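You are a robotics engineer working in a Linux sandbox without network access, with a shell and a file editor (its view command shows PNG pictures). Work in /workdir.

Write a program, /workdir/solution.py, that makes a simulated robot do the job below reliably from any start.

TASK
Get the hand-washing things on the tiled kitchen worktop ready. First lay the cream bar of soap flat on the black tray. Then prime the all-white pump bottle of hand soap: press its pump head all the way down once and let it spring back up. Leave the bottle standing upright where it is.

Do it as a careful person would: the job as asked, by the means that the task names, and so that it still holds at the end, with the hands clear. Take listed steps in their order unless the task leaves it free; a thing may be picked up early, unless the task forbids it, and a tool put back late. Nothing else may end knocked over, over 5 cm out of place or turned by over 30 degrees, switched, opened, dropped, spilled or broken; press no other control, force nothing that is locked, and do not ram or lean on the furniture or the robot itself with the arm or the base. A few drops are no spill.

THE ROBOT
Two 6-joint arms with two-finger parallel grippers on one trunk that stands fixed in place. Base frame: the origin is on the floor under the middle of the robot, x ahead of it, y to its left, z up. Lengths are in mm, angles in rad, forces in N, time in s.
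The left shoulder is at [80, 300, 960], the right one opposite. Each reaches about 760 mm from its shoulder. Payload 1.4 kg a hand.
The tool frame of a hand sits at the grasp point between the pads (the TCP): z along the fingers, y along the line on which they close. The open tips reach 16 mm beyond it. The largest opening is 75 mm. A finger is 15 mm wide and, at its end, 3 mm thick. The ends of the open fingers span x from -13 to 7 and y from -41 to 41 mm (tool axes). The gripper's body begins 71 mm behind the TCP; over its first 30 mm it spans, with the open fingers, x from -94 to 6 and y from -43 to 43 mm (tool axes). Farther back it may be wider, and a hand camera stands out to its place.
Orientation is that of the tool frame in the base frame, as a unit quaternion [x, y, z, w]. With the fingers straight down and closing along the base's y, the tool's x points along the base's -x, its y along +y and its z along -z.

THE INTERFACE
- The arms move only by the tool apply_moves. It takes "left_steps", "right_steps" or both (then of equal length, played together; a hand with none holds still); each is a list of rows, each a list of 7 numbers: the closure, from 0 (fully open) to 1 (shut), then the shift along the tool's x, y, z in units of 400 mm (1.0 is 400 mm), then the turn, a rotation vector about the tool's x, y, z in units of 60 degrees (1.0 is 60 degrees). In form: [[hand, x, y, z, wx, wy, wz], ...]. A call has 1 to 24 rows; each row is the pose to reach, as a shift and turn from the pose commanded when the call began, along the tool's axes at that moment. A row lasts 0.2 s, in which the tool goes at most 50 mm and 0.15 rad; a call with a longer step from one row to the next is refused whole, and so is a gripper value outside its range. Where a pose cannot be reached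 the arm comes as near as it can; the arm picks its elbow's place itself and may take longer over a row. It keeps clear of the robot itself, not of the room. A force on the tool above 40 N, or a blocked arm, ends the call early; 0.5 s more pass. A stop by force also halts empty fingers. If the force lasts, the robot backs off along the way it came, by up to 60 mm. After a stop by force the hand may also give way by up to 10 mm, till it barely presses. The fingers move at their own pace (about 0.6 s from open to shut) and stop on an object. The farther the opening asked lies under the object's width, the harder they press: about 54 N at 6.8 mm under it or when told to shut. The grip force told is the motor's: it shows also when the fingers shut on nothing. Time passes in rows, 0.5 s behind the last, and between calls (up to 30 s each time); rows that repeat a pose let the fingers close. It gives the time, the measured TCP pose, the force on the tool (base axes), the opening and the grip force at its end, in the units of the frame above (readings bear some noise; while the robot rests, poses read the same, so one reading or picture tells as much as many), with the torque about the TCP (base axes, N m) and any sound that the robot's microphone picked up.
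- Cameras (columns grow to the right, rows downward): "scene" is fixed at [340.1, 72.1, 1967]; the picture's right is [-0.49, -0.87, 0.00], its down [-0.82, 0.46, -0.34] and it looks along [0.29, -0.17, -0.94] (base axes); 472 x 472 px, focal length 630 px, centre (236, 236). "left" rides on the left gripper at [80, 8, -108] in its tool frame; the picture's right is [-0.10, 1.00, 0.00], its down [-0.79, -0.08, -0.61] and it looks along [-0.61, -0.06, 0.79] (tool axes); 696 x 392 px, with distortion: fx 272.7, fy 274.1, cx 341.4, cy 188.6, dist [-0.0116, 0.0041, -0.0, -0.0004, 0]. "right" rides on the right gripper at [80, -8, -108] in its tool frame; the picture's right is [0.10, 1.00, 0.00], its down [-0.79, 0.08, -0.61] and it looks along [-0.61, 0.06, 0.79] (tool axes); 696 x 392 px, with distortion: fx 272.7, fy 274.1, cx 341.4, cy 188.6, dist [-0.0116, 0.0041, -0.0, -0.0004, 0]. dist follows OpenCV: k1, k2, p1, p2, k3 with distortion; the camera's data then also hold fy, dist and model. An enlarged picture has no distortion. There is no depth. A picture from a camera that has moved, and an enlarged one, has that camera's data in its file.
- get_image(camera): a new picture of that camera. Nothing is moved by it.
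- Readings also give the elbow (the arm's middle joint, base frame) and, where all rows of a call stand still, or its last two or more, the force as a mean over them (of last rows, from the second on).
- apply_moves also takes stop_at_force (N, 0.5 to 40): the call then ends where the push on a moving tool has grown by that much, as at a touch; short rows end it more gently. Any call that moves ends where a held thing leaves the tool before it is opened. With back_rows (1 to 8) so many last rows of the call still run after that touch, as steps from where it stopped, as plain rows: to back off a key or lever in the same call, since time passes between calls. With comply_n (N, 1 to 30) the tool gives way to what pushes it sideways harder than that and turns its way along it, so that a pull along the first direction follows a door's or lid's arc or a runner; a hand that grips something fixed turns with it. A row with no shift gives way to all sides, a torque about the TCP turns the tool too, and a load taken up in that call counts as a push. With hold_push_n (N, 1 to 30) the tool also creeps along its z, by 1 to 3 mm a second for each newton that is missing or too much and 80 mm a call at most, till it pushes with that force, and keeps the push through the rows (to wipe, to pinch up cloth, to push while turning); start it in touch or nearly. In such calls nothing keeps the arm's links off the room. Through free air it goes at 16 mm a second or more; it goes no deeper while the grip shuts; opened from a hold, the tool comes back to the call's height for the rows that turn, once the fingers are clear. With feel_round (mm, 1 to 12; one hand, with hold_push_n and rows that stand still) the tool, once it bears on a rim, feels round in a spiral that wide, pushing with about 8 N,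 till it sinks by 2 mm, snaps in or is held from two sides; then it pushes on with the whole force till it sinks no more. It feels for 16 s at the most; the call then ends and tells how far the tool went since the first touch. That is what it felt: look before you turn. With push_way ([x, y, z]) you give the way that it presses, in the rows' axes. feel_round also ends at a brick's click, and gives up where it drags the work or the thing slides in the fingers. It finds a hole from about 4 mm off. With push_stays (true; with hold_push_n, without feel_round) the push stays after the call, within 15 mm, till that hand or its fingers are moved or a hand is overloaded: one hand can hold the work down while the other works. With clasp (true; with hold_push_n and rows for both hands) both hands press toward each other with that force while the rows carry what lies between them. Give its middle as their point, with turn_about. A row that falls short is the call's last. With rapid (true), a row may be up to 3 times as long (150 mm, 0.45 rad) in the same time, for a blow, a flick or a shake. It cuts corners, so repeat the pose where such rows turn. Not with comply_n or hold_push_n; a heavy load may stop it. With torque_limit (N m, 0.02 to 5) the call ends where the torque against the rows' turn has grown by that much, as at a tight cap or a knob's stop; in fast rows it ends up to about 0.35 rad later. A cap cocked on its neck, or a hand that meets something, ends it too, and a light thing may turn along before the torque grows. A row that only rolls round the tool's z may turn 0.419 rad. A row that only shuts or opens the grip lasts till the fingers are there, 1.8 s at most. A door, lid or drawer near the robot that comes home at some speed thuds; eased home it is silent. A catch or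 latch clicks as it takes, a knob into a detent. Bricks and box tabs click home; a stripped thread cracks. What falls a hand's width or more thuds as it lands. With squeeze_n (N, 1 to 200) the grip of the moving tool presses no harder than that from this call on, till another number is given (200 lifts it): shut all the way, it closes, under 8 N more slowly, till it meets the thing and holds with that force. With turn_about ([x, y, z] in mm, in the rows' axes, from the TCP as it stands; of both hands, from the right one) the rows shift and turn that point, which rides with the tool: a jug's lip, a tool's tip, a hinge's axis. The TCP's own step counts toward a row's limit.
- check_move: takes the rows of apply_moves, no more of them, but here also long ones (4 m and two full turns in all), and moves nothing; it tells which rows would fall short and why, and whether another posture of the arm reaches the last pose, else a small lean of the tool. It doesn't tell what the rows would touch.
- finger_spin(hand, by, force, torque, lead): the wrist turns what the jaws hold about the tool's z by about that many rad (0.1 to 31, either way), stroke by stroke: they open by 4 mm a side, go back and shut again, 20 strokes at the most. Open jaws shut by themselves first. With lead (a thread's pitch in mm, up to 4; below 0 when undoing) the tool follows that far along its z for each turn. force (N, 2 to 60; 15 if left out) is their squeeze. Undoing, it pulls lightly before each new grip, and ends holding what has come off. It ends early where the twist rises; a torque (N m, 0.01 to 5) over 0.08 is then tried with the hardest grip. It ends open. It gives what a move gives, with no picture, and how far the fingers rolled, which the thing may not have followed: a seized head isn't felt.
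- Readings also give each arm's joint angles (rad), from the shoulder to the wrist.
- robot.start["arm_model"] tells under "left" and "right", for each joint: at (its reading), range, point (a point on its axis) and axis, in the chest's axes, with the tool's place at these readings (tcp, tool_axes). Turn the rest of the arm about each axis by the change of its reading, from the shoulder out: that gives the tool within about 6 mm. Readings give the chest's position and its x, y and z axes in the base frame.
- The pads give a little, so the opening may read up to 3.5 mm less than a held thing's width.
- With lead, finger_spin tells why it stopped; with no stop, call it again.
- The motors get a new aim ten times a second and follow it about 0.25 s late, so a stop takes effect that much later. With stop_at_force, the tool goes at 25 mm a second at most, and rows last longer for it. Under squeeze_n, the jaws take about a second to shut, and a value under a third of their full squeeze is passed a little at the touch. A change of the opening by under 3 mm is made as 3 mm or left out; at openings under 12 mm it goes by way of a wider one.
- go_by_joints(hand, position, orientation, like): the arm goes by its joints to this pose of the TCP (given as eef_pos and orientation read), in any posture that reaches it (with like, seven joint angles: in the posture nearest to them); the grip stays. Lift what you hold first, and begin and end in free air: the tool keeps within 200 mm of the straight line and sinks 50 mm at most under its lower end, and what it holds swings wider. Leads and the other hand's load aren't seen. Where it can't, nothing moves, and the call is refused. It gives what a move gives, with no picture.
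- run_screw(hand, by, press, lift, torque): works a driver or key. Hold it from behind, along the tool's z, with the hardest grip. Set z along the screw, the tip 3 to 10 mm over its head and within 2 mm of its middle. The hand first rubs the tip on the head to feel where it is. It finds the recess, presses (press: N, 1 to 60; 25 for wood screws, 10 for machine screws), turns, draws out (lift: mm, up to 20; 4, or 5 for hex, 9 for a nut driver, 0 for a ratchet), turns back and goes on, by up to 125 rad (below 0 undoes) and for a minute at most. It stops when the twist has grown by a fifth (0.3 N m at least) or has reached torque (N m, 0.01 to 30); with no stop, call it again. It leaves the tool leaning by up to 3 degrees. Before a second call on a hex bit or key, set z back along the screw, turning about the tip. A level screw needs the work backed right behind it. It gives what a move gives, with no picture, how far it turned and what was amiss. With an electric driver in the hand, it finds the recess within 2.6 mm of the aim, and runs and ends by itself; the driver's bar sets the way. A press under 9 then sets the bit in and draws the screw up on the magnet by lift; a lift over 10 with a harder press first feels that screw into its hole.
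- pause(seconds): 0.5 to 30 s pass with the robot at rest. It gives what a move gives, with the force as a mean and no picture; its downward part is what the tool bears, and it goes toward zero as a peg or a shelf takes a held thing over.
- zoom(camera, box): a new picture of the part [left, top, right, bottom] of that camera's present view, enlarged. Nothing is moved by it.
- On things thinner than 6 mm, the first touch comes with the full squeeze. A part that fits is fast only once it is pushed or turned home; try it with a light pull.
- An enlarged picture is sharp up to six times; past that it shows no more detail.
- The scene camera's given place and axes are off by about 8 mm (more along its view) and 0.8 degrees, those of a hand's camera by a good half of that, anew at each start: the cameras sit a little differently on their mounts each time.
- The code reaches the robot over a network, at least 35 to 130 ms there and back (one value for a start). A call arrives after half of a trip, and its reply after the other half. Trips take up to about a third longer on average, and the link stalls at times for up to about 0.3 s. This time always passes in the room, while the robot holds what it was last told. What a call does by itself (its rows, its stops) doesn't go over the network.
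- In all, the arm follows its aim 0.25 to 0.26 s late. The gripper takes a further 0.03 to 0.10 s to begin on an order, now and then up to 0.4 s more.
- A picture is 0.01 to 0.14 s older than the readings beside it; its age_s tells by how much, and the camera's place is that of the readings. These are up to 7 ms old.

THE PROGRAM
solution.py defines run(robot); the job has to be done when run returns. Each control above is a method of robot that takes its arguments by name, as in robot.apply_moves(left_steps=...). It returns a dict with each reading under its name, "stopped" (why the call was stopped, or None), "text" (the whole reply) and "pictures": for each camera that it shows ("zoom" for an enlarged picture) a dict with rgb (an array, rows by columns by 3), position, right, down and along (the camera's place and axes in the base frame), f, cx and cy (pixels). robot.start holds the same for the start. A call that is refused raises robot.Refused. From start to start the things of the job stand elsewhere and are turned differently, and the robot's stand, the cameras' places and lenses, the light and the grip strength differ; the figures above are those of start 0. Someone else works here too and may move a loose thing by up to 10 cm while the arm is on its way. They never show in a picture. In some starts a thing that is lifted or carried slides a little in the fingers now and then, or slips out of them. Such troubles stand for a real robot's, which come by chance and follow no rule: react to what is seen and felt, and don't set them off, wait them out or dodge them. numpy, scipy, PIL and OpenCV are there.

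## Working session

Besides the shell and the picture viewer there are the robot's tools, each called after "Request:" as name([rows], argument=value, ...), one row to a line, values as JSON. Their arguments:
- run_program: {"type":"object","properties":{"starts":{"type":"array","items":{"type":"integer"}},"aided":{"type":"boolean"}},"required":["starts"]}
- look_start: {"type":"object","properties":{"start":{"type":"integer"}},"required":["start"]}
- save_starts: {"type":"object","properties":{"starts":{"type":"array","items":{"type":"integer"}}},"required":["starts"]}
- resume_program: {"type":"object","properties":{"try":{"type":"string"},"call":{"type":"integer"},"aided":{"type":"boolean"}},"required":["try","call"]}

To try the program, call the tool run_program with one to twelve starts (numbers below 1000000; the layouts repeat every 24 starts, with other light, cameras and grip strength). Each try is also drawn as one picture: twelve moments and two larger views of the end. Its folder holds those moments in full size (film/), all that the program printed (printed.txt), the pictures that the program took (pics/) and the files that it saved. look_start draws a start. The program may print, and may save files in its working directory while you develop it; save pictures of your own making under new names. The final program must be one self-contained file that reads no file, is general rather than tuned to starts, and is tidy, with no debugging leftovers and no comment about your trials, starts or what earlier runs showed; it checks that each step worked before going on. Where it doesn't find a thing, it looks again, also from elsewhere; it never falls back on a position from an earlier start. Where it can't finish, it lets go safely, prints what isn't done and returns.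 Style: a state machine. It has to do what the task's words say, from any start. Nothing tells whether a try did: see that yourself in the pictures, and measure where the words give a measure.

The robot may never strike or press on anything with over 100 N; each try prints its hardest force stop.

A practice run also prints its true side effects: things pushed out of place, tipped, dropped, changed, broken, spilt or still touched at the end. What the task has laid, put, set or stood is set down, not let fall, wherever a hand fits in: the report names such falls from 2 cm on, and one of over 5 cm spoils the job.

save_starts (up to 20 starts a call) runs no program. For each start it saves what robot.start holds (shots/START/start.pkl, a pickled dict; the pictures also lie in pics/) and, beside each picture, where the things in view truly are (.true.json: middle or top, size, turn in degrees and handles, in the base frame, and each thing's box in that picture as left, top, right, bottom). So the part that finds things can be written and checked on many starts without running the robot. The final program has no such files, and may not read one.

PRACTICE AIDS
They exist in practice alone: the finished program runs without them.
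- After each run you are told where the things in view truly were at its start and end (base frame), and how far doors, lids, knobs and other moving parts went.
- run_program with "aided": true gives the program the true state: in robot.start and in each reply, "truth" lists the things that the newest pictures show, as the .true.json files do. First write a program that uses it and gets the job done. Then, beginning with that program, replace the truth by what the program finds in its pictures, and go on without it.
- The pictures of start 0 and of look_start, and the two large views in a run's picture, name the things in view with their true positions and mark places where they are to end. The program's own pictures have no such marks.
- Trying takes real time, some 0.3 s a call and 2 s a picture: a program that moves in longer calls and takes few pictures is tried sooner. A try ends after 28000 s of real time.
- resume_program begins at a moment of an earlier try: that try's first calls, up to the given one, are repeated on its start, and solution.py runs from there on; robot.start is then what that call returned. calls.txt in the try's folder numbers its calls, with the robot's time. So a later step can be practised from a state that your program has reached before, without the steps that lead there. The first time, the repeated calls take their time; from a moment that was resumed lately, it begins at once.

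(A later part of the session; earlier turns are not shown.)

```bash
cd /workdir && cat parts/p6_job.py
```

```text
# ---------------------------------------------------------------- looking from above

class Overhead:
    """The fixed camera over the worktop."""

    def __init__(self, robot):
        self.robot = robot
        self.correction = np.zeros(3)
        self.given = View(robot.start['pictures']['scene'])

    def corrected(self, picture):
        view = View(picture)
        return view.moved(view.p + self.correction, view.R)

    def whole(self):
        return self.corrected(self.robot.get_image(camera='scene')['pictures']['scene'])

    def around(self, point, reach):
        """An enlarged view of all within this reach of the point."""
        half = reach * self.given.scale(point)
        middle = np.clip(self.given.project(point - self.correction), half, self.given.size - half)
        box = np.r_[middle - half, middle + half].tolist()
        return self.corrected(self.robot.zoom(camera='scene', box=box)['pictures']['zoom'])

    def sweep(self, shift=0.0):
        """Enlarged views that together cover the worktop before the robot."""
        return [self.around(np.array([x + shift, y + shift, TOP]), 160) for x in (620, 820) for y in (-270, -30, 210)]

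    def closer(self, view, point, reach, balls=NO_BALLS):
        """The best view of a point that this view shows: an enlarged one, if it is from this camera."""
        return self.around(point, reach).behind(balls) if np.allclose(view.R, self.given.R) else view

    def find_distance(self, others):
        """Correct the camera's place along its view by the size at which it sees the tray."""
        place = self.find_tray([self.whole(), *others])
        _, height, _ = fit_tray(self.around(np.r_[place[:2], TOP], 200), place, rise=15)
        self.correction += self.given.R[:, 2] * (height - TOP) / -self.given.R[2, 2]

    def find_tray(self, views, balls=NO_BALLS):
        for view in views:
            place, _, merit = max((fit_tray(view, guess) for _, guess in tray_places(view)), key=lambda fit: fit[2])
            if merit > 0.4:
                return fit_tray(self.closer(view, np.r_[place[:2], TOP + 40], 190, balls), place)[0]
        raise NotInSight('the tray is not in sight')

    def find_bottle(self, views, tray, balls):
        for view in views:
            fits = []
            for _, guess in bottle_places(self.closer(view, np.r_[tray[:2], TOP + 60], 240, balls), tray):
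                near = self.closer(view, np.r_[guess[:2], TOP + 90], 90, balls)
                place, merit = fit_bottle(near, tray, guess)
                note('bottle', place, merit, share_in_sight(near, BOTTLE_SHAPE, place, TRAY_FLOOR))
                if share_in_sight(near, BOTTLE_SHAPE, place, TRAY_FLOOR) > 0.35:
                    fits.append((merit, place))
            merit, place = max(fits, key=lambda fit: fit[0], default=(0, None))
            if merit > 0.66:
                return place
        raise NotInSight('no upright bottle is in sight')

    def find_things(self, others=(), balls=NO_BALLS):
        """The tray's and the bottle's places, from above, where these balls hide a part, or in other views."""
        views = [self.whole().behind(balls), *others]
        tray = self.find_tray(views, balls)
        return tray, self.find_bottle(views, tray, balls)

    def confirms(self, layout, balls):
        """Whether the tray and the bottle are still in their places, as far as they can be seen."""
        view = self.around(np.r_[layout.tray[:2], TOP + 40], 190).behind(balls)
        tray, _, merit = fit_tray(view, layout.tray)
        note('watch', tray - layout.tray, merit, share_in_sight(view, TRAY_SHAPE, layout.tray, TOP))
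        if merit < 0.4 or shift(tray, layout.tray) > MOVED:
            return False
        share = share_in_sight(view, BOTTLE_SHAPE, layout.bottle, TRAY_FLOOR)
        bottle, merit = fit_bottle(view, layout.tray, layout.bottle)
        note('     ', bottle - layout.bottle, merit, share)
        return share < 0.25 or merit > 0.5 and shift(bottle, layout.bottle, 0) < MOVED

    def find_soap(self, layout, tiles, views, guesses=()):
        """The soap's place and the height of what it lies on, or None."""
        def base(place):
            return TRAY_FLOOR if layout.off_tray(place) < 0 else TOP

        def possible(place, view):
            lies = layout.off_tray(place) < 10 or tiles.room(place[None])[0] > 0
            return lies and layout.off_bottle(place) > 20 and view.scale(np.r_[place[:2], TOP]) > 0.8

        bottle = np.array([[*layout.bottle[:2], TRAY_FLOOR + z, 34] for z in range(20, 161, 20)])
        found = [(score, place, view) for view in views for score, place in soap_places(view) if possible(place, view)]
        found = sorted(found, key=lambda f: -f[0])[:6] + [(0, guess, views[0].behind(bottle)) for guess in guesses]
        fits = [(*fit_soap(view, place, base(place)), view) for _, place, view in found]
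        fits = [(place, merit, view) for place, merit, view in fits if merit > 0.2 and possible(place, view)]
        for place, _, view in sorted(fits, key=lambda fit: -fit[1])[:2]:
            view = self.closer(view, np.r_[place[:2], TOP + 12], 80, bottle)
            place, merit = fit_soap(view, place, base(place), shift=3)
            share = share_in_sight(view, SOAP_SHAPE, place, base(place))
            note('found', place, merit, share)
            if merit > 0.42 + 0.2 * (1 - share) and share > 0.4 and possible(place, view):
                return place, base(place)
        return None


class Pump:
    """The middle of the pump head's top, as the pictures from a hand tell it ever better."""

    def __init__(self, bottle):
        self.head, self.doubt = np.r_[bottle[:2], HEAD], np.diag([5.0, 5.0, 12.0]) ** 2
        self.yaw, self.contact = bottle[2], None

    def direction(self, view):
        seen, merit = fit_pump(view, self.head, self.yaw)
        note('pump', seen - self.head, merit)
        if merit < 0.33:
            raise Trouble('the pump head is not where it was')
        return (seen - view.p) / np.linalg.norm(seen - view.p)

    def sight(self, view):
        """Draw the estimate toward the line of sight; a wide miss puts the earlier sightings in doubt."""
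        ray = self.direction(view)
        across = np.eye(3) - np.outer(ray, ray)
        miss = across @ (view.p - self.head)
        doubt = self.doubt + (2 + max(np.linalg.norm(miss) - 4, 0) ** 2) * np.eye(3)
        self.doubt = np.linalg.inv(np.linalg.inv(doubt) + across)
        self.head = self.head + self.doubt @ miss

    def under_fingers(self, arm):
        """Where the head lies under the fingers that rest on it, in the tool frame."""
        p, R = arm.calibration.frame(arm.q)
        ray = self.direction(arm.picture()) @ R
        self.contact = arm.camera_place + ray * (UNDERSIDE - arm.camera_place[0]) / min(ray[0], -0.1)
        self.head = p + R @ self.contact + UP
        return self.contact


# ---------------------------------------------------------------- the job

MOST_STEPS = 160
MOST_TROUBLES = 20


def note(*a):
    pass


def shift(place, former, radius=100):
    """How far a thing has moved, counting its turn at this radius."""
    return np.linalg.norm(place[:2] - former[:2]) + radius * abs(half_turns(place[2] - former[2]))


class Job:
    """The state machine: each state is a method that gives the next state."""

    def __init__(self, robot):
        self.robot = robot
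        self.arms = [Arm(robot, 'left'), Arm(robot, 'right')]
        self.overhead = Overhead(robot)
        self.tiles = self.layout = self.handiness = None
        self.arm = self.hold = self.pump = self.goal = self.trouble = None
        self.side_views = []
        self.soap_laid = self.pressed = self.primed = False

    def run(self):
        state, steps, troubles = self.prepare, 0, 0
        while state is not None:
            steps += 1
            if steps > MOST_STEPS or troubles > MOST_TROUBLES:
                state = self.give_up
            try:
                state = state()
            except (Trouble, self.robot.Refused, ValueError, cv2.error) as trouble:
                print(f'{state.__name__}: {trouble}')
                self.trouble, troubles = trouble, troubles + (4 if isinstance(trouble, OutOfReach) else 1)
                state = None if state == self.give_up else self.recover
        if not self.soap_laid:
            print('Not done: the soap is not known to lie flat on the tray.')
        if not self.primed:
            print('Not done: the pump is not known to be primed.')

    # States

    def prepare(self):
        """Take both hands out of the overhead camera's view, and size up their own cameras."""
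        rows = [[0, 0, 0, -rise / 400, 0, 0, 0] for rise in (20, 40, 60, 80)]
        self.robot.apply_moves(left_steps=rows, right_steps=rows)
        for arm in self.arms:
            arm.go_home()
            arm.find_fingers()
        return self.survey

    def survey(self):
        """Find the tray, the bottle and the soap, and see what is left to do."""
        overhead, former, others, self.side_views = self.overhead, self.layout, self.side_views, []
        if former is None:
            overhead.find_distance(others)
        layout, found = Layout(*overhead.find_things(others)), None
        if former and shift(layout.tray, former.tray) < MOVED:
            view = overhead.around(np.r_[former.soap[:2], TOP], 130)
            found = overhead.find_soap(layout, self.tiles, [view], [former.soap])
        if found is None:
            views = overhead.sweep()
            self.tiles = Tiles(views)
            found = (overhead.find_soap(layout, self.tiles, views)
                     or overhead.find_soap(layout, self.tiles, overhead.sweep(50))
                     or overhead.find_soap(layout, self.tiles, others))
        if found is None:
            self.soap_laid = False
            raise NotInSight('the soap is not in sight')
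        layout.soap, layout.soap_base = found
        self.layout = layout
        self.soap_laid = layout.off_tray(soap_outline(layout.soap)).max() < -TRAY_WALL + 2
        if not all(arm.calibration.frames for arm in self.arms):
            return self.calibrate
        if not self.soap_laid:
            return self.choose
        return None if self.pressed else self.aim

    def search(self):
        """Look over the worktop with the hands' cameras, from before its edge."""
        self.tiles = Tiles(self.overhead.sweep())
        for arm in self.arms:
            self.arm = arm
            for pose in plan_lookouts(arm):
                arm.move(pose)
                view = self.tiles.locate(arm.past_fingers())
                if view is not None:
                    self.side_views += [arm.past_fingers(box).moved(view.p, view.R) for box in LOOKOUT_BOXES]
            self.retire()
        return self.survey

    def calibrate(self):
        """Before the arms come near anything, find where their hands truly are."""
        for arm in self.arms:
            if arm.calibration.frames:
                continue
            self.arm, poses = arm, plan_survey(arm, self.layout, self.tiles)
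            while len(poses) and len(arm.calibration.frames) < 2:
                self.travel(find_route(arm, self.layout, poses[0]))
                located = arm.look(self.tiles)
                poses = poses[np.abs(poses[:, 3] - poses[0, 3]) > (22 if located else 8) * DEG]
            self.retire()
        if not any(arm.calibration.frames for arm in self.arms):
            raise Trouble("the hands' cameras do not know the tiles again")
        self.arms = [arm for arm in self.arms if arm.calibration.frames]
        return self.survey

    def choose(self):
        """Take the soap to the tray if an arm can; else hand it on, or first drag it within reach."""
        layout = self.layout
        self.handiness = Handiness(self.arms, layout, self.tiles)
        grasps = [(cost, pose, arm, hold) for arm in self.arms for hold in HOLDS
                  for pose, cost in [plan_grasp(arm, layout, hold)] if pose is not None]
        plans = [(cost + self.plan_delivery(arm, hold)[2], pose, arm, hold) for cost, pose, arm, hold in grasps]
        cost, *plan = min(plans, key=lambda plan: plan[0], default=[np.inf])
        if np.isfinite(cost):
            self.goal, self.arm, self.hold = plan
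            return self.pick
        plans = [(*plan_drag(arm, layout, self.handiness), arm) for arm in self.arms]
        first, last, cost, arm = min(plans, key=lambda plan: plan[2])
        if not np.isfinite(cost):
            raise OutOfReach('the soap is out of reach')
        self.goal, self.arm = (first, last), arm
        return self.drag

    def drag(self):
        """Hook a finger over the soap's far edge, and draw the soap along the tiles."""
        arm, (first, last) = self.arm, self.goal
        arm.grip(1)
        self.approach(raised(first, 25))
        self.sight_soap()
        arm.move(raised(first, 10), stride=8)
        arm.settle(raised(first, 10))
        arm.bear_down(first, DRAG_FORCE, stride=6)
        length = np.linalg.norm(last - first)
        for pose in line([first, last], int(length / 25) + 1):
            arm.bear_down(pose, DRAG_FORCE, stride=6, pull=DRAG_FRICTION * (last - first)[:3] / length)
            note('drag', arm.pose() - pose)
            if arm.pose()[2] < pose[2] - 10:
                raise Trouble('the finger has slipped off the soap')
        arm.move(raised(arm.pose(), 25), stride=8)
        self.retire()
        return self.survey

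    def pick(self):
        """Take the soap across its width."""
        arm = self.arm
        arm.grip(0)
        self.approach(drawn_back(self.goal, 50))
        self.sight_soap()
        arm.move(drawn_back(self.goal, 12), self.goal, stride=10)
        arm.settle(self.goal)
        arm.grip(1)
        self.check_hold()
        return self.carry

    def carry(self):
        """Lift the soap just clear of the tray's rim, and bring it over the place for it."""
        arm = self.arm
        lifted = self.lift()
        self.watch()
        self.goal, place, cost = self.plan_delivery(arm, self.hold)
        if not np.isfinite(cost):
            raise Trouble('there is no place for the soap within reach')
        above = np.r_[self.goal[:2], lifted[2], self.goal[3:]]
        self.travel(find_route(arm, self.layout, above, self.hold), stride=15)
        self.layout.soap = place
        arm.look(self.tiles)
        return self.put

    def put(self):
        """Lower the soap until it rests, and let go."""
        arm, near = self.arm, raised(self.goal, 16)
        self.check_hold()
        arm.move(near, stride=8)
        arm.settle(near)
        self.watch()
        self.check_hold()
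        arm.move(raised(self.goal, -13), stride=5)
        note('put', arm.pose() - self.goal)
        arm.let_go()
        arm.move(drawn_back(arm.pose(), 50), stride=10)
        self.retire()
        return self.survey

    def aim(self):
        """Bring the fingers over the pump head, guided by the hand's camera."""
        self.pump = Pump(self.layout.bottle)
        pose, _, arm = min(((*plan_press(arm, self.layout, self.pump.head), arm) for arm in self.arms),
                           key=lambda plan: plan[1])
        if pose is None:
            raise OutOfReach('the pump is out of reach')
        self.arm, self.goal = arm, pose - np.r_[self.pump.head, 0, 0, 0]
        arm.grip(1 - PRESS_OPENING / OPENING)
        self.approach(self.over_pump(110, 22))
        for back, height in (65, 22), (0, 18):
            arm.move(self.over_pump(back, height), stride=12)
            arm.settle(self.over_pump(back, height), 3)
            self.pump.sight(arm.picture())
        return self.touch

    def touch(self):
        """Rest the fingers lightly on the pump head, and see that they cover it."""
        arm = self.arm
        for _ in range(3):
            arm.move(self.over_pump(0, 6), stride=5)
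            arm.bear_down(self.over_pump(0, 0), TOUCH_FORCE, stride=8)
            note('touch', arm.pose() - self.over_pump(0, 0), (arm.q[2] - Kinematics.STRAIGHT) / DEG)
            if arm.pose()[2] < self.over_pump(0, -14)[2]:
                raise Trouble('the fingers have missed the pump head')
            wanted = TIP - self.goal[:3] @ tool_frame(self.goal)[1]
            contact = self.pump.under_fingers(arm)
            note('contact', np.round(contact, 1).tolist(), np.round(wanted, 1).tolist())
            if abs(contact[1]) < 3 and wanted[2] - 14 < contact[2] < min(wanted[2] + 8, TIP[2]):
                return self.press
            arm.move(self.over_pump(0, 10), stride=8)
            arm.settle(self.over_pump(0, 10))
        raise Trouble('the fingers do not come to lie on the pump head')

    def press(self):
        """Press the pump home and let it rise again, in one stroke that is never repeated.

        Where the wrist cannot keep up the full force, it gives that for a moment at the bottom.
        """
        arm, touch, contact = self.arm, self.arm.pose(), self.pump.contact
        steady = steady_force(arm, arm.q, contact)
        profile = {0: TOUCH_FORCE, 9: steady, 11: steady, 12: min(PRESS_FORCE, 1.5 * steady), 13: steady,
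                   24: TOUCH_FORCE}
        forces = np.interp(range(1, 25), list(profile), list(profile.values()))
        sunk = arm.readings(raised(touch, -np.minimum(forces - TOUCH_FORCE, PUMP_STROKE - 1)))
        stopped = arm.send(sunk + arm.kinematics.give(sunk, -forces, contact), rapid=True)
        self.pressed = True
        note('pressed', arm.pose() - touch, forces.max(), stopped, steady)
        if stopped:
            arm.note(self.robot.pause(seconds=1))
        drift = self.pump.under_fingers(arm) - contact
        note('drift', np.round(drift, 1).tolist())
        if abs(arm.pose()[2] - touch[2]) > PUMP_STROKE / 2 or abs(drift[1]) > PUMP_RADIUS:
            raise Trouble('the pump head has not brought the fingers back up')
        self.primed = True
        arm.rise(raised(touch, 22))
        arm.move(raised(drawn_back(touch, 110), 40), stride=15)
        self.retire()
        return self.survey

    def recover(self):
        """Step back and go on carrying if the soap is still held; else take the hand away and look anew."""
        arm = self.arm
        if arm is not None and arm.holds_soap():
            lifted = self.lift()
            back = np.clip(lifted[0] - FRONT - 30, 0, 60)
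            arm.move(withdrawn(arm, lifted, arm.kinematics.distance(lifted) - back), stride=12)
            return self.carry
        self.clear_away()
        return self.search if isinstance(self.trouble, NotInSight) and arm is None else self.survey

    def give_up(self):
        """Set down what is held, and take the hand away."""
        arm = self.arm
        if arm is not None and arm.holds_soap():
            pose = arm.pose()
            arm.move(raised(pose, TOP + self.hold.height - 5 - pose[2]), stride=5)
        self.clear_away()

    # Steps that several states share

    def plan_delivery(self, arm, hold):
        """Where this arm puts the soap: on the tray, or else on the tiles for the other arm."""
        if arm in self.handiness.placers:
            pose, place, cost = plan_put_on_tray(arm, self.layout, hold)
            if pose is not None:
                return pose, place, cost
        pose, place, cost = plan_put_on_tiles(arm, self.layout, hold, self.handiness)
        return pose, place, cost + 100

    def watch(self):
        """See whether held soap has slid, and past the arm whether the tray or the bottle has been moved."""
        layout, balls = self.layout, self.arm.balls()
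        if self.arm.holds_soap():
            self.sight_hold()
        if self.overhead.confirms(layout, balls):
            return
        tray, bottle = self.overhead.find_things(balls=balls)
        if max(shift(tray, layout.tray), shift(bottle, layout.bottle, 0)) > MOVED:
            layout.tray, layout.bottle = tray, bottle
            raise Trouble('the tray or the bottle has been moved')

    def travel(self, route, stride=30):
        """Go along the route; watch before each stretch toward the bottle, and before the soap crosses the rim."""
        arm = self.arm
        poses = line([arm.pose(), *route], 16)
        way = np.cumsum(np.linalg.norm(np.diff([arm.pose(), *poses], axis=0)[:, :3], axis=1))
        gaps = self.layout.clearance(arm, poses, hand_balls(arm.opening), LOW_THINGS)
        risky = (gaps < 100) & (np.diff(gaps, prepend=gaps[0]) < 0)
        at_rim = np.zeros(len(poses), bool)
        if arm.holds_soap():
            off_tray = self.layout.off_tray(soap_outline(poses[:, [0, 1, 3]])).min(-1) + self.hold.along
            at_rim[1:] = (off_tray[:-1] > 10) & (off_tray[1:] <= 10)
        first, watched = 0, -np.inf
        for k in np.flatnonzero(risky | at_rim):
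            if way[k] > watched + (20 if at_rim[k] else 80):
                if k > first:
                    arm.move(*poses[first:k], stride=stride)
                self.watch()
                first, watched = k, way[k]
        arm.move(*poses[first:], stride=stride)

    def approach(self, pose):
        self.travel(find_route(self.arm, self.layout, pose))
        self.arm.settle(pose, 3)
        self.watch()

    def lift(self):
        """Raise the held soap just above the tray's rim; gives that pose."""
        arm = self.arm
        lifted = raised(arm.pose(), TRAY_RIM + self.hold.height + 15 - arm.pose()[2])
        arm.rise(lifted)
        arm.settle(lifted, 4)
        self.check_hold()
        return lifted

    def retire(self):
        arm = self.arm
        over_worktop = self.layout is not None and arm.pose()[0] > FRONT - 40
        arm.move(*(find_route(arm, self.layout, arm.home) if over_worktop else [arm.home]))
        arm.go_home()
        self.arm = None

    def clear_away(self):
        """Free the hand from whatever it grips or lies on, and retire it."""
        arm = self.arm
        if arm is not None:
            arm.note(self.robot.pause(seconds=1))
            arm.let_go()
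            arm.rise(raised(arm.pose(), 25))
            self.retire()

    def sight_soap(self):
        """Fix the hand's place by the tiles, and look past the arm whether the soap is still there."""
        layout = self.layout
        self.arm.look(self.tiles)
        view = self.overhead.around(np.r_[layout.soap[:2], TOP + 12], 80).behind(self.arm.balls())
        share = share_in_sight(view, SOAP_SHAPE, layout.soap, layout.soap_base)
        place, merit = fit_soap(view, layout.soap, layout.soap_base, shift=3)
        note('soap', place - layout.soap, merit, share)
        if share > 0.35 and (merit < 0.1 or merit > 0.4 and shift(place, layout.soap, 30) > MOVED):
            raise Trouble('the soap has been moved')

    def sight_hold(self):
        """See in the hand's camera how low the soap hangs; if it has slid, the hand has to stay that much higher."""
        arm, hold = self.arm, self.hold
        p, R = tool_frame(hold.poses(np.zeros(3), -hold.height))
        height = fit_held_soap(arm.picture().moved(p + R @ arm.camera_place, R @ arm.first_view.R))
        note('hang', height, hold.height)
        if height > hold.height + SLID:
            self.hold = replace(hold, height=height)
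            raise Trouble('the soap has slid in the fingers')

    def over_pump(self, back, height):
        """The pose for pressing, drawn back along the fingers and raised."""
        return raised(drawn_back(self.goal + np.r_[self.pump.head, 0, 0, 0], back), height)

    def check_hold(self):
        if not self.arm.holds_soap():
            raise Trouble(f'the {self.arm.hand} hand does not hold the soap')


def run(robot):
    Job(robot).run()
```

```bash
cd /workdir && cat parts/p4_arm.py
```

```text
# ---------------------------------------------------------------- moving an arm

# The hand as balls (x, y, z, radius) in the tool frame; a finger's y counts from its pad.
FINGER_BALLS = np.array([[3, 1, 13, 3], [2, 2, 3, 4.5], [0, 3, -8, 6], [-1, 4, -20, 7], [-2, 8, -35, 8],
                         [-6, 1, 9, 3], [-3, 13, -52, 9], [-3, 17, -66, 9], [-17, 2, -4, 4], [-30, 4, -22, 6],
                         [-52, 8, -42, 8], [-75, 14, -62, 12]])
BODY_BALLS = np.r_[np.transpose(combinations([-86, -44, -2], [-35, 0, 35], [-79], [9])),
                   np.transpose(combinations([-82, -6], [-32, 32], [-97], [13])),
                   [[80, -10, -108, 19], [80, 10, -108, 19], [87, -10, -124, 16], [87, 10, -124, 16],
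                    [55, 0, -115, 14], [28, 0, -118, 15], [-44, 0, -125, 36], [-44, 0, -166, 40]]]
FOREARM_RADIUS = 39.0
LEEWAY = 12.0


def hand_balls(opening):
    fingers = [(FINGER_BALLS + [0, opening / 2, 0, 0]) * [1, side, 1, 1] for side in (1, -1)]
    return np.vstack(fingers + [BODY_BALLS])


def line(poses, steps):
    """Poses along straight legs through the given ones, without the first."""
    poses = np.asarray(poses, float)
    shares = np.linspace(0, 1, steps + 1)[1:, None]
    return np.concatenate([a + (b - a) * shares for a, b in zip(poses[:-1], poses[1:])])


def tool_frame(pose):
    """Place and axes of the tool for a pose: the fingertip's x, y, z, then heading, tilt and roll."""
    R = attitude(pose[..., 3], pose[..., 4], pose[..., 5])
    return pose[..., :3] - R @ TIP, R


def poses_at(points, heading, tilt, roll=0.0):
    return np.stack(np.broadcast_arrays(*np.moveaxis(points, -1, 0), heading, tilt, roll), -1)


def raised(pose, height):
    return pose + np.multiply.outer(height, [0, 0, 1, 0, 0, 0])


class Calibration:
    """How an arm truly stands: offsets of its six joints and its base, which vary with posture."""
    STEADY = np.r_[np.radians([1.2, 1.0, 1.2, 3.5, 2.5, 2.5]), 16, 16, 4] ** 2
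    VARYING = np.r_[np.full(3, 0.4 * DEG), np.full(3, 0.8 * DEG), 1.5, 1.5, 1] ** 2
    NOISE = np.r_[0.8, 0.8, 0.8, np.full(3, 0.4 * DEG)] ** 2
    REACH = 0.7

    def __init__(self, kinematics):
        self.kinematics = kinematics
        self.postures, self.frames, self.weights = np.zeros((0, 6)), [], np.zeros((0, 9))

    def covariance(self, q):
        likeness = np.exp(-((q[..., None, :] - self.postures) ** 2).sum(-1) / (2 * self.REACH ** 2))
        return self.STEADY + likeness[..., None] * self.VARYING

    def offsets(self, q):
        return (self.covariance(q) * self.weights).sum(-2)

    def frame(self, q):
        """The true place and axes of the tool at these joint readings."""
        offsets = self.offsets(q)
        p, R = self.kinematics.forward(q + offsets[..., :6])
        return p + offsets[..., 6:], R

    def readings(self, p, R):
        """The joint readings at which the tool is truly at this place."""
        q = self.kinematics.inverse(p, R)
        for _ in range(3):
            offsets = self.offsets(q)
            q = self.kinematics.inverse(p - offsets[..., 6:], R) - offsets[..., :6]
        return q

    def learn(self, q, p, R):
        """Take in that the tool was seen at this place with these joint readings."""
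        self.postures, self.weights = np.vstack([self.postures, q]), np.vstack([self.weights, np.zeros(9)])
        self.frames.append((p, R))
        n = len(self.frames)
        seen_p, seen_R = map(np.array, zip(*self.frames))
        for _ in range(3):
            offsets = self.offsets(self.postures)
            p, R = self.frame(self.postures)
            H = np.dstack([self.kinematics.jacobian(self.postures + offsets[:, :6]), np.tile(np.eye(6, 3), (n, 1, 1))])
            misses = np.c_[seen_p - p, rotvec(seen_R @ transposed(R))] + apply(H, offsets)
            gram = np.einsum('iak,ijk,jbk->iajb', H, self.covariance(self.postures), H).reshape(6 * n, 6 * n)
            shares = np.linalg.solve(gram + np.diag(np.tile(self.NOISE, n)), misses.ravel())
            self.weights = apply(transposed(H), shares.reshape(n, 6))


class Arm:
    """One arm with its gripper and camera. Its poses are true ones, in the overhead camera's frame."""

    def __init__(self, robot, hand):
        self.robot, self.hand = robot, hand
        self.kinematics = Kinematics(robot.start, hand)
        self.calibration = Calibration(self.kinematics)
        self.closure = 0.0
        self.note(robot.start)
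        self.aim = self.q
        p, R = self.kinematics.forward(self.q)
        view = View(robot.start['pictures'][hand])
        self.first_view = view.moved(R.T @ (view.p - p), R.T @ view.R)
        self.camera_place = self.first_view.p
        outward = np.sign(self.kinematics.base[1]) * 10 * DEG
        self.home = np.r_[self.kinematics.base[:2] + 320 * level(outward)[:2], 985, outward, 35 * DEG, 0]

    def note(self, reply):
        self.q = self.kinematics.angles(reply[self.hand + '_joint angles'])
        self.opening = reply[self.hand + '_opening']

    def pose(self):
        p, R = self.calibration.frame(self.q)
        return np.r_[p + R @ TIP, np.arctan2(R[1, 2], R[0, 2]), np.arccos(-R[2, 2]), np.arctan2(R[2, 1], -R[2, 0])]

    def base_offset(self):
        return self.calibration.offsets(self.q)[6:]

    def joints(self, pose):
        """The true joint angles for these poses."""
        p, R = tool_frame(pose)
        return self.kinematics.inverse(p - self.base_offset(), R)

    def readings(self, pose):
        return self.kinematics.bent(self.calibration.readings(*tool_frame(pose)))

    def holds_soap(self):
        return self.closure == 1 and 2 * SOAP_HALF[1] - 8 < self.opening < 2 * SOAP_HALF[1] + 12

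    def balls(self):
        """The arm and what it holds as generous balls (x, y, z, radius)."""
        p, R, joints, _ = self.kinematics.chain(self.q + self.calibration.offsets(self.q)[:6])
        links, hand = line(joints[1:5], 6), hand_balls(self.opening)
        if self.holds_soap():
            hand = np.r_[hand, [[*TIP, 40]]]
        return np.c_[np.r_[links, p + hand[:, :3] @ R.T] + self.base_offset(),
                     np.r_[np.full(len(links), 50), hand[:, 3] + 10]]

    def send(self, aims, **options):
        """Play one row for each set of joint aims. Gives why the robot stopped, or None."""
        for first in range(0, len(aims), 24):
            p0, R0 = self.kinematics.forward(self.aim)
            part = self.kinematics.bent(aims[first:first + 24])
            p, R = self.kinematics.forward(part)
            rows = np.c_[np.full(len(p), self.closure), (p - p0) @ R0 / 400, rotvec(R0.T @ R) / (60 * DEG)]
            reply = self.robot.apply_moves(**{self.hand + '_steps': rows.tolist()}, **options)
            self.note(reply)
            self.aim = self.q if reply['stopped'] else part[-1]
            if reply['stopped']:
                return reply['stopped']
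        return None

    def follow(self, aims, stride):
        """Go through these joint aims: at most stride mm a row, slowly near full reach, gently at both ends."""
        aims = self.kinematics.bent(np.vstack([self.aim, aims]))
        p, R = self.kinematics.forward(aims)
        lengths = np.max([np.linalg.norm(np.diff(p, axis=0), axis=1),
                          330 * np.linalg.norm(rotvec(transposed(R[:-1]) @ R[1:]), axis=1),
                          160 * np.abs(np.diff(aims, axis=0)).max(1),
                          10 * stride * np.abs(np.diff(1 / (aims[:, 2] - Kinematics.STRAIGHT)))], 0)
        way = np.r_[0, np.cumsum(lengths + 1e-6)]
        strides = np.r_[0.5, np.ones(int(way[-1] / stride)), 0.5]
        marks = np.r_[np.cumsum(strides) / strides.sum(), 1] * way[-1]
        stopped = self.send(np.transpose([np.interp(marks, way, joint) for joint in aims.T]))
        if stopped:
            raise Trouble(f'the {self.hand} arm {stopped}')

    def sag(self, q):
        """How far the aims have to lead to bear the hand and what it holds."""
        return self.kinematics.give(q, SAG + SOAP_WEIGHT * self.holds_soap())

    def move(self, *poses, stride=30):
        """Move along straight legs through these poses; the aims lead by the joints' friction and sag."""
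        goals = self.readings(line([self.pose(), *poses], max(32 // len(poses), 2)))
        lead, aims = self.aim - self.q - self.sag(self.q), []
        for goal, step in zip(goals, np.diff([self.q, *goals], axis=0)):
            lead = np.clip(lead + 3 * step, -PLAY, PLAY)
            aims.append(goal + lead)
        self.follow(aims + self.sag(goals), stride)

    def settle(self, pose, tolerance=2.0):
        """Shift the aim until the fingertip has come to rest at this pose."""
        goal = self.readings(pose)
        for _ in range(5):
            if np.linalg.norm(self.kinematics.jacobian(goal, TIP)[:3] @ (goal - self.q)) < tolerance:
                break
            self.follow([self.aim + goal - self.q], 10)

    def bear_down(self, pose, force, stride, pull=0.0):
        """Aim so far past this pose that the fingers press down with this force, and pull with that level one."""
        resting = self.readings(pose)
        self.follow([resting + (pull - force * UP) @ self.kinematics.jacobian(resting, TIP)[:3] / STIFFNESS], stride)

    def rise(self, pose):
        """Lift the hand to this pose, wherever a stop may have left its aim, and take the aim up from there."""
        self.move(pose, stride=8)
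        for _ in range(6):
            if self.pose()[2] > pose[2] - 5:
                resting = self.q + self.sag(self.q)
                self.aim = np.clip(self.aim, resting - PLAY, resting + PLAY)
                return
            self.follow([self.aim + self.readings(pose) - self.q], 8)
        raise Trouble(f'the {self.hand} hand does not rise')

    def go_home(self):
        """Go the last stretch to the home pose by the joints, which also fixes the aim anew."""
        p, R = tool_frame(self.home)
        self.note(self.robot.go_by_joints(hand=self.hand, position=p.tolist(),
                                          orientation=Rotation.from_matrix(R).as_quat().tolist()))
        self.aim = self.kinematics.inverse(p, R)

    def grip(self, closure):
        self.closure = closure
        self.send(np.tile(self.aim, (5, 1)))

    def let_go(self):
        """Open the fingers a little if they grip anything."""
        if self.closure == 1 and self.opening > 2:
            self.grip(max(1 - (self.opening + LEEWAY) / OPENING, 0))

    def picture(self, box=None):
        """What the hand's camera sees, or a part of it enlarged, placed where the arm is thought to be."""
        if box is None:
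            view = View(self.robot.get_image(camera=self.hand)['pictures'][self.hand])
        else:
            view = View(self.robot.zoom(camera=self.hand, box=box)['pictures']['zoom'])
        p, R = self.calibration.frame(self.q)
        return view.moved(p + R @ self.camera_place, R @ self.first_view.R)

    def find_fingers(self):
        """Correct the camera's place on the hand by where it sees the open fingers."""
        view = self.picture().moved(self.first_view.p, self.first_view.R)
        offset, merit = finger_offset([self.first_view, view])
        if merit > 0.3:
            self.camera_place = self.first_view.p - offset

    def past_fingers(self, box=None):
        """The picture without what the fingers hide."""
        p, R = self.calibration.frame(self.q)
        fingers = hand_balls(self.opening)[:2 * len(FINGER_BALLS)]
        return self.picture(box).behind(np.c_[p + fingers[:, :3] @ R.T, fingers[:, 3] + 3])

    def look(self, tiles):
        """Learn from the tiles in the hand's picture where the hand truly is; gives whether they told it."""
        view = tiles.locate(self.past_fingers())
        if view is not None:
            R = view.R @ self.first_view.R.T
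            self.calibration.learn(self.q, view.p - R @ self.camera_place, R)
        return view is not None
```

```bash
cd /workdir && cat parts/p1_base.py && grep -n "def steady_force" -A 60 parts/p5_plan.py
```

```text
"""Lay the bar of soap flat on the tray, then prime the pump bottle with one full stroke.

Places are kept in the frame of the overhead camera. Each arm is tied to that frame by
finding the worktop's tile pattern in its own camera. Lengths are in mm, angles in rad.
"""
import copy
import itertools
from dataclasses import dataclass, replace

import cv2
import numpy as np
from scipy.optimize import least_squares, minimize
from scipy.spatial.transform import Rotation

DEG = np.pi / 180
UP = np.array([0.0, 0.0, 1.0])

# The worktop and the things on it.
TOP = 880.0
FRONT = 520.0
BACK = 1000.0
SOAP_HALF = np.array([37.5, 24.0])
SOAP_HEIGHT = 24.0
SOAP_CORNER = 10.0
SOAP_WEIGHT = 0.8
TRAY_HALF = np.array([150.0, 100.0])
TRAY_CORNER = 18.0
TRAY_FLOOR = TOP + 5
TRAY_RIM = TOP + 18
TRAY_WALL = 6.0
BOTTLE_HALF = np.array([25.0, 25.0])
BOTTLE_HEIGHT = 120.0
PUMP_HEIGHT = 172.0
PUMP_RADIUS = 11.5
SPOUT = 45.0
PUMP_STROKE = 13.0
HEAD = TRAY_FLOOR + PUMP_HEIGHT
MOVED = 10.0  # a thing seen farther than this from its place has been moved
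SLID = 5.0  # soap seen to hang lower than its hold by more than this has slid in the fingers
TOUCH_FORCE = 2.5
PRESS_FORCE = 25.0
PRESS_OPENING = 8.0

# The arm: links from the shoulder to the wrist, and places in the tool frame.
LINKS = np.array([[0.0, 0.0, 264.0], [-60.0, 0.0, 245.0], [0.0, 0.0, 74.0]])
SHOULDER = np.array([20.0, 0.0, 0.0])
WRIST_TO_TCP = np.array([44.0, 0.0, 166.0])
STIFFNESS = np.array([80e3, 80e3, 80e3, 10e3, 10e3, 10e3])  # N mm / rad
PLAY = np.radians([0.22, 0.87, 0.5, 0.37, 0.2, 0.22])  # how far friction keeps a joint behind its aim
LEAST_BEND = 0.34  # a straighter arm truly reaches no farther, and strays from its readings
SAG = 0.1  # the empty hand hangs as if it bore so many newtons
TIP = np.array([3.0, 0.0, 16.0])
UNDERSIDE = 7.0  # the x of the fingers' flat side
TAPER = 0.17  # the slope of a finger's outer side near its tip
OPENING = 75.0


class Trouble(Exception):
    """A step did not work out."""


class NotInSight(Trouble):
    """A thing was not found."""


class OutOfReach(Trouble):
    """No arm can get at a thing."""


# ---------------------------------------------------------------- geometry

def turn(axis, angle):
    """Rotation matrices about the x (0), y (1) or z (2) axis."""
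    angle = np.asarray(angle, float)
    i, j = (axis + 1) % 3, (axis + 2) % 3
    R = np.zeros(angle.shape + (3, 3))
    R[..., axis, axis] = 1
    R[..., i, i] = R[..., j, j] = np.cos(angle)
    R[..., j, i] = np.sin(angle)
    R[..., i, j] = -np.sin(angle)
    return R


def apply(R, v):
    return np.einsum('...ij,...j->...i', R, v)


def transposed(R):
    return np.swapaxes(R, -1, -2)


def matrix(rotvec):
    rotvec = np.asarray(rotvec, float)
    return Rotation.from_rotvec(rotvec.reshape(-1, 3)).as_matrix().reshape(rotvec.shape + (3,))


def rotvec(R):
    return Rotation.from_matrix(R.reshape(-1, 3, 3)).as_rotvec().reshape(R.shape[:-1])


def attitude(heading, tilt, roll=0.0):
    """Tool axes for fingers that lean by tilt from straight down toward heading."""
    return turn(2, heading) @ turn(1, np.pi - np.asarray(tilt)) @ turn(2, roll)


def level(heading):
    """The level unit vector with this heading."""
    heading = np.asarray(heading, float)
    return np.stack([np.cos(heading), np.sin(heading), 0 * heading], -1)


def half_turns(angle):
    """The angle less whole half turns, between -90 and 90 degrees."""
    return (angle + np.pi / 2) % np.pi - np.pi / 2


def combinations(*values):
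    """All combinations of the values, as one flat array for each."""
    return [a.ravel() for a in np.meshgrid(*values, indexing='ij')]


def local(place, points):
    """Level coordinates of points along and across a thing at place = (x, y, yaw)."""
    place = np.asarray(place, float)
    d = points[..., :2] - place[..., :2]
    c, s = np.cos(place[..., 2]), np.sin(place[..., 2])
    return np.stack([c * d[..., 0] + s * d[..., 1], c * d[..., 1] - s * d[..., 0]], -1)


def placed(place, points):
    """Points given relative to a thing at place = (x, y, yaw), in the base frame."""
    place = np.asarray(place, float)
    return apply(turn(2, place[..., 2]), points) + place * [1, 1, 0]


def outside(uv, half, corner):
    """Signed distance from a rectangle with rounded corners."""
    d = np.abs(uv) - half + corner
    return np.linalg.norm(np.maximum(d, 0), axis=-1) + np.minimum(d.max(-1), 0) - corner


def outline(half, corner, z=0.0, steps=4):
    """Corner points of a level rectangle with rounded corners."""
    arcs = []
    for k, sign in enumerate(([1, 1], [-1, 1], [-1, -1], [1, -1])):
        arc = corner * level((k + np.linspace(0, 1, steps)) * np.pi / 2)
        arcs.append(arc + np.r_[(half - corner) * sign, z])
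    return np.concatenate(arcs)


class Kinematics:
    """Closed-form model of one arm; all joint angles are zero when it points straight up."""
    JOINTS = [0, 1, 3, 4, 5, 6]
    ZERO = np.array([0, 0, 0, 0, np.pi / 2, 0])
    STRAIGHT = np.arctan2(-LINKS[1, 0], LINKS[1, 2])

    def __init__(self, start, hand):
        model = start['arm_model'][hand]
        mirror = np.sign(model['axis'][0][2])
        self.sign = np.array([mirror, 1, 1, 1, mirror, mirror])
        self.base = np.r_[model['point'][0][:2], model['point'][1][2]] + start['chest position']
        ends = [self.angles(end) for end in np.transpose(model['range'])]
        self.low, self.high = np.min(ends, 0), np.max(ends, 0)
        self.low[2] = self.STRAIGHT + LEAST_BEND

    def angles(self, readings):
        return (np.asarray(readings)[self.JOINTS] - self.ZERO) * self.sign

    def chain(self, q):
        """Tool place and axes, and a point on each joint's axis with its direction."""
        yaw = turn(2, q[..., 0])
        points = [np.broadcast_to(self.base, q.shape[:-1] + (3,)), self.base + yaw @ SHOULDER]
        for link, pitch in zip(LINKS, np.moveaxis(np.cumsum(q[..., 1:4], -1), -1, 0)):
            frame = yaw @ turn(1, pitch)
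            points.append(points[-1] + frame @ link)
        R = frame @ turn(0, q[..., 4]) @ turn(2, q[..., 5])
        axes = [yaw[..., 2]] + 3 * [yaw[..., 1]] + [frame[..., 0], R[..., 2]]
        return points[-1] + R @ WRIST_TO_TCP, R, np.stack(points + points[-1:], -2), np.stack(axes, -2)

    def forward(self, q):
        return self.chain(q)[:2]

    def jacobian(self, q, point=np.zeros(3)):
        p, R, points, axes = self.chain(q)
        lever = (p + apply(R, point))[..., None, :] - points
        return transposed(np.concatenate([np.cross(axes, lever), axes], -1))

    def inverse(self, p, R):
        """Joint angles for a tool pose, with the elbow up; straight where it is too far."""
        wrist = p - R @ WRIST_TO_TCP - self.base
        yaw = np.arctan2(wrist[..., 1], wrist[..., 0])
        M = turn(2, -yaw) @ R
        pitch = np.arctan2(M[..., 0, 2], M[..., 2, 2]) % (2 * np.pi)
        swing = -np.arcsin(np.clip(M[..., 1, 2], -1, 1))
        roll = np.arctan2(M[..., 1, 0], M[..., 1, 1])
        out = np.hypot(wrist[..., 0], wrist[..., 1]) - SHOULDER[0] - LINKS[2, 2] * np.sin(pitch)
        rise = wrist[..., 2] - LINKS[2, 2] * np.cos(pitch)
        upper, fore = np.linalg.norm(LINKS[:2], axis=1)
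        bend = np.arccos(np.clip((out ** 2 + rise ** 2 - upper ** 2 - fore ** 2) / (2 * upper * fore), -1, 1))
        shoulder = np.arctan2(out, rise) - np.arctan2(fore * np.sin(bend), upper + fore * np.cos(bend))
        elbow = bend + self.STRAIGHT
        return np.stack([yaw, shoulder, elbow, pitch - shoulder - elbow, swing, roll], -1)

    def bent(self, q):
        """The posture with the elbow kept from straight and the hand's height and attitude as they are."""
        return q + np.multiply.outer(np.maximum(self.low[2] - q[..., 2], 0), [0, -0.49, 1, -0.51, 0, 0])

    def give(self, q, force, point=TIP):
        """How far the soft joints' aims have to lead for this point of the hand to push upward with this force."""
        return self.jacobian(q, point)[..., 2, :] * np.asarray(force)[..., None] / STIFFNESS

    def slack(self, q):
        """How far the joints are from their limits."""
        return np.minimum(q - self.low, self.high - q).min(-1)

    def bearing(self, p):
        return np.arctan2(p[..., 1] - self.base[1], p[..., 0] - self.base[0])

    def distance(self, p):
        return np.linalg.norm(p[..., :2] - self.base[:2], axis=-1)
367:def steady_force(arm, q, contact):
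368-    """The force that the soft wrist can keep up on the pump; one that stays farther from its aim counts as blocked."""
369-    per_newton = np.abs(arm.kinematics.give(q, 1.0, contact)[..., 3])
370-    return np.minimum(PRESS_FORCE, np.interp(per_newton, [0.016, 0.025], [0.38, 0.42]) / per_newton)
371-
372-
373-def plan_press(arm, layout, head):
374-    """The pose with the fingers lying flat across the pump head, and its cost.
375-
376-    The nearer the wrist is to the pump, the harder the hand can press; so the fingers reach
377-    well past the head, and come from the side if the arm is long enough for that.
378-    """
379-    swing, tilt, beyond = combinations(np.arange(-55, 56, 5), np.arange(88, 97, 2), np.arange(0, 39, 2))
380-    contact = np.c_[np.full(len(tilt), UNDERSIDE), 0 * tilt, TIP[2] - beyond]
381-    heading = arm.kinematics.bearing(head) + swing * DEG
382-    poses = poses_at(head + apply(attitude(heading, tilt * DEG), TIP - contact), heading, tilt * DEG)
383-    poses = raised(poses, PUMP_RADIUS * np.abs(tilt - 90) * DEG)
384-    weak = (PRESS_FORCE - steady_force(arm, arm.joints(poses), contact)) ** 2 / 7
385-    costs = weak + (swing / 50) ** 2 + ((tilt - 88) / 6) ** 2 + ((beyond - 30) / 16) ** 2
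386-    costs += strain(arm, raised(poses, 8))
387-    balls = hand_balls(PRESS_OPENING)
388-
389-    def further(k):
390-        stops = raised(poses[k], -PUMP_STROKE), raised(drawn_back(poses[k], 110), 15)
391-        gaps = [layout.clearance(arm, stop, balls, ['pump']) for stop in stops]
392-        return crowding(np.min(gaps, 0), 15) + strain(arm, stops[1])
393-
394-    best, cost = cheapest(costs, further)
395-    return (None if best is None else poses[best]), cost
```

```bash
cd /workdir && ls runs/075_start7222 && cat runs/075_start7222/printed.txt && tail -30 runs/075_start7222/calls.txt && cat exp_hold.py exp_peak2.py exp_need2.py
```

```text
calls.txt
film
film.png
pics
printed.txt
solution.py
104 127.0 s zoom
105 127.3 s zoom
106 127.6 s zoom
107 128.0 s zoom
108 130.1 s apply_moves
109 133.5 s apply_moves
110 133.6 s zoom
111 135.4 s apply_moves
112 135.6 s zoom
113 137.9 s apply_moves
114 138.0 s get_image
115 142.5 s apply_moves
116 142.7 s get_image
117 145.0 s apply_moves
118 147.2 s apply_moves
119 147.4 s get_image
120 152.9 s apply_moves
121 153.1 s get_image
122 156.3 s apply_moves
123 161.1 s apply_moves
124 165.1 s apply_moves
125 166.0 s go_by_joints
126 166.2 s get_image
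127 166.8 s zoom
128 166.9 s zoom
129 167.3 s zoom
130 167.7 s zoom
131 168.0 s zoom
132 168.3 s zoom
133 168.7 s zoom
import sys
sys.path.insert(0,'/workdir')
import dev,main
from main import *
def exp(robot):
    J=Job(robot); J.prepare(); J.survey(); J.calibrate(); J.survey(); J.aim()
    arm,head=J.arm,J.pump.head; k=arm.kinematics
    side=np.sign(J.goal[3]-k.bearing(head)) or 1
    swing,tilt,beyond=combinations(side*np.arange(50,90,1),np.arange(88,95,2),[26,30])
    contact=np.c_[np.full(len(tilt),UNDERSIDE),0*tilt,TIP[2]-beyond]
    heading=k.bearing(head)+swing*DEG
    poses=poses_at(head+apply(attitude(heading,tilt*DEG),TIP-contact),heading,tilt*DEG)
    q=arm.readings(poses); ok=(k.slack(q)>0.04)&(J.layout.clearance(arm,raised(poses,-13),hand_balls(8),['pump'])>0)
    w=np.where(ok,np.abs(k.give(q,1.0,contact)).max(1),9); i=w.argmin()
    dev.say('plan',swing[i],tilt[i],beyond[i],0.15/w[i],np.degrees(q[i]))
    J.goal=poses[i]-np.r_[head,0,0,0]
    arm.move(J.over_pump(0,18),stride=10); arm.settle(J.over_pump(0,18),3); J.pump.sight(arm.picture())
    J.touch(); touch,contact=arm.pose(),J.pump.contact
    for F in (5,8,11,13,15,17,19,21,23):
        sunk=arm.readings(raised(touch,-min(F-TOUCH_FORCE,PUMP_STROKE-1)))
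        aim=sunk+k.give(sunk,-F,contact)
        stopped=arm.send(np.linspace(arm.aim,aim,4)[[1,2,3,3,3]])
        r=robot.last; T=robot.truth
        dev.say('HOLD F',F,'pump',T['hand soap pump']['now'],'tilt',T['hand soap bottle']['tilt'],'dz %.1f'%(arm.pose()-touch)[2],'force',r[arm.hand+'_force'],'err',np.round(arm.aim-arm.q,3).tolist(),(stopped or '')[:40])
        if stopped: break
    if not stopped: arm.bear_down(touch,TOUCH_FORCE,8)
    arm.rise(raised(touch,25))
def run(robot):
    dev.run(robot,exp)
import sys
sys.path.insert(0,'/workdir')
import dev,main
from main import *
def exp(robot):
    J=Job(robot); J.prepare(); J.survey(); J.calibrate(); J.survey(); J.aim(); J.touch()
    arm=J.arm; k=arm.kinematics; h=arm.hand
    def stroke(base,top,cap,**o):
        touch,contact=arm.pose(),J.pump.contact; g=abs(k.give(arm.q,1.0,contact)[3])
        steady,peak=min(25,base/g),min(cap,top/g)
        F=np.interp(range(1,25),[0,9,11,12,13,24],[TOUCH_FORCE,steady,steady,peak,steady,TOUCH_FORCE])
        sunk=arm.readings(raised(touch,-np.minimum(F-TOUCH_FORCE,PUMP_STROKE-1)))
        t0=robot.pause(seconds=0.5)['clock']
        st=arm.send(sunk+k.give(sunk,-F,contact),**o); r=robot.last
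        dev.say('M',base,top,'g %.4f'%g,'swing %.0f'%np.degrees(arm.q[4]),'F %.1f %.1f'%(steady,peak),'rad %.2f'%(peak*g),'t %.2f'%(r['clock']-t0),(st or 'ok')[11:18],(arm.pose()-touch)*dev.P6,dev.tr(robot,'hand soap bottle'))
        if st: arm.note(robot.pause(seconds=1))
        arm.rise(raised(touch,20)); arm.settle(J.over_pump(0,18),3); J.touch()
    stroke(0.40,0.60,28,rapid=True)
    stroke(0.42,0.64,30,rapid=True)
    stroke(0.44,0.68,32,rapid=True)
    arm.rise(raised(arm.pose(),25))
def run(robot):
    dev.run(robot,exp)
"""Practice only: the pump's force law from light static holds, and the force of the program's stroke."""
import sys
sys.path.insert(0,'/workdir')
import dev,main,pickle
from main import *
def exp(robot):
    J=Job(robot); J.prepare(); J.survey(); J.calibrate(); J.survey(); J.aim(); J.touch()
    arm=J.arm; k=arm.kinematics; h=arm.hand; out={'stairs':[]}
    depth=lambda: robot.truth['hand soap pump']['now']
    def aims(touch,contact,F):
        F=np.asarray(F,float); sunk=arm.readings(raised(touch,-np.minimum(F-TOUCH_FORCE,PUMP_STROKE-1)))
        return sunk+k.give(sunk,-F,contact)
    def again(touch):
        arm.rise(raised(touch,20)); arm.settle(J.over_pump(0,18),3); J.touch()
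    for rep in range(2):
        touch,contact=arm.pose(),J.pump.contact; g=abs(k.give(arm.q,1.0,contact)[3]); S=[]
        for G in np.linspace(TOUCH_FORCE*g+0.012,0.15,8):
            aim=aims(touch,contact,[G/g])[0]
            st=arm.send(arm.aim+np.outer([0.5,1,1,1],aim-arm.aim))
            if st: break
            S.append((G/g,depth(),(aim-arm.q)[3],robot.last[h+'_mean force'][2],0,g))
        out['stairs'].append(np.array(S))
        if st: arm.note(robot.pause(seconds=1))
        else: arm.bear_down(touch,TOUCH_FORCE,20)
        again(touch)
    touch,contact=arm.pose(),J.pump.contact
    steady=float(steady_force(arm,arm.q,contact))
    st=arm.send(aims(touch,contact,np.interp(range(1,14),[0,9],[TOUCH_FORCE,steady]))); r=robot.last
    out.update(steady=steady,mean=r.get(h+'_mean force'),stop=st,dist=float(k.distance(touch)),control=0,held=0)
    pickle.dump(out,open('need.pkl','wb'))
    arm.note(robot.pause(seconds=1)); arm.rise(raised(touch,25))
def run(robot):
    dev.run(robot,exp)
```

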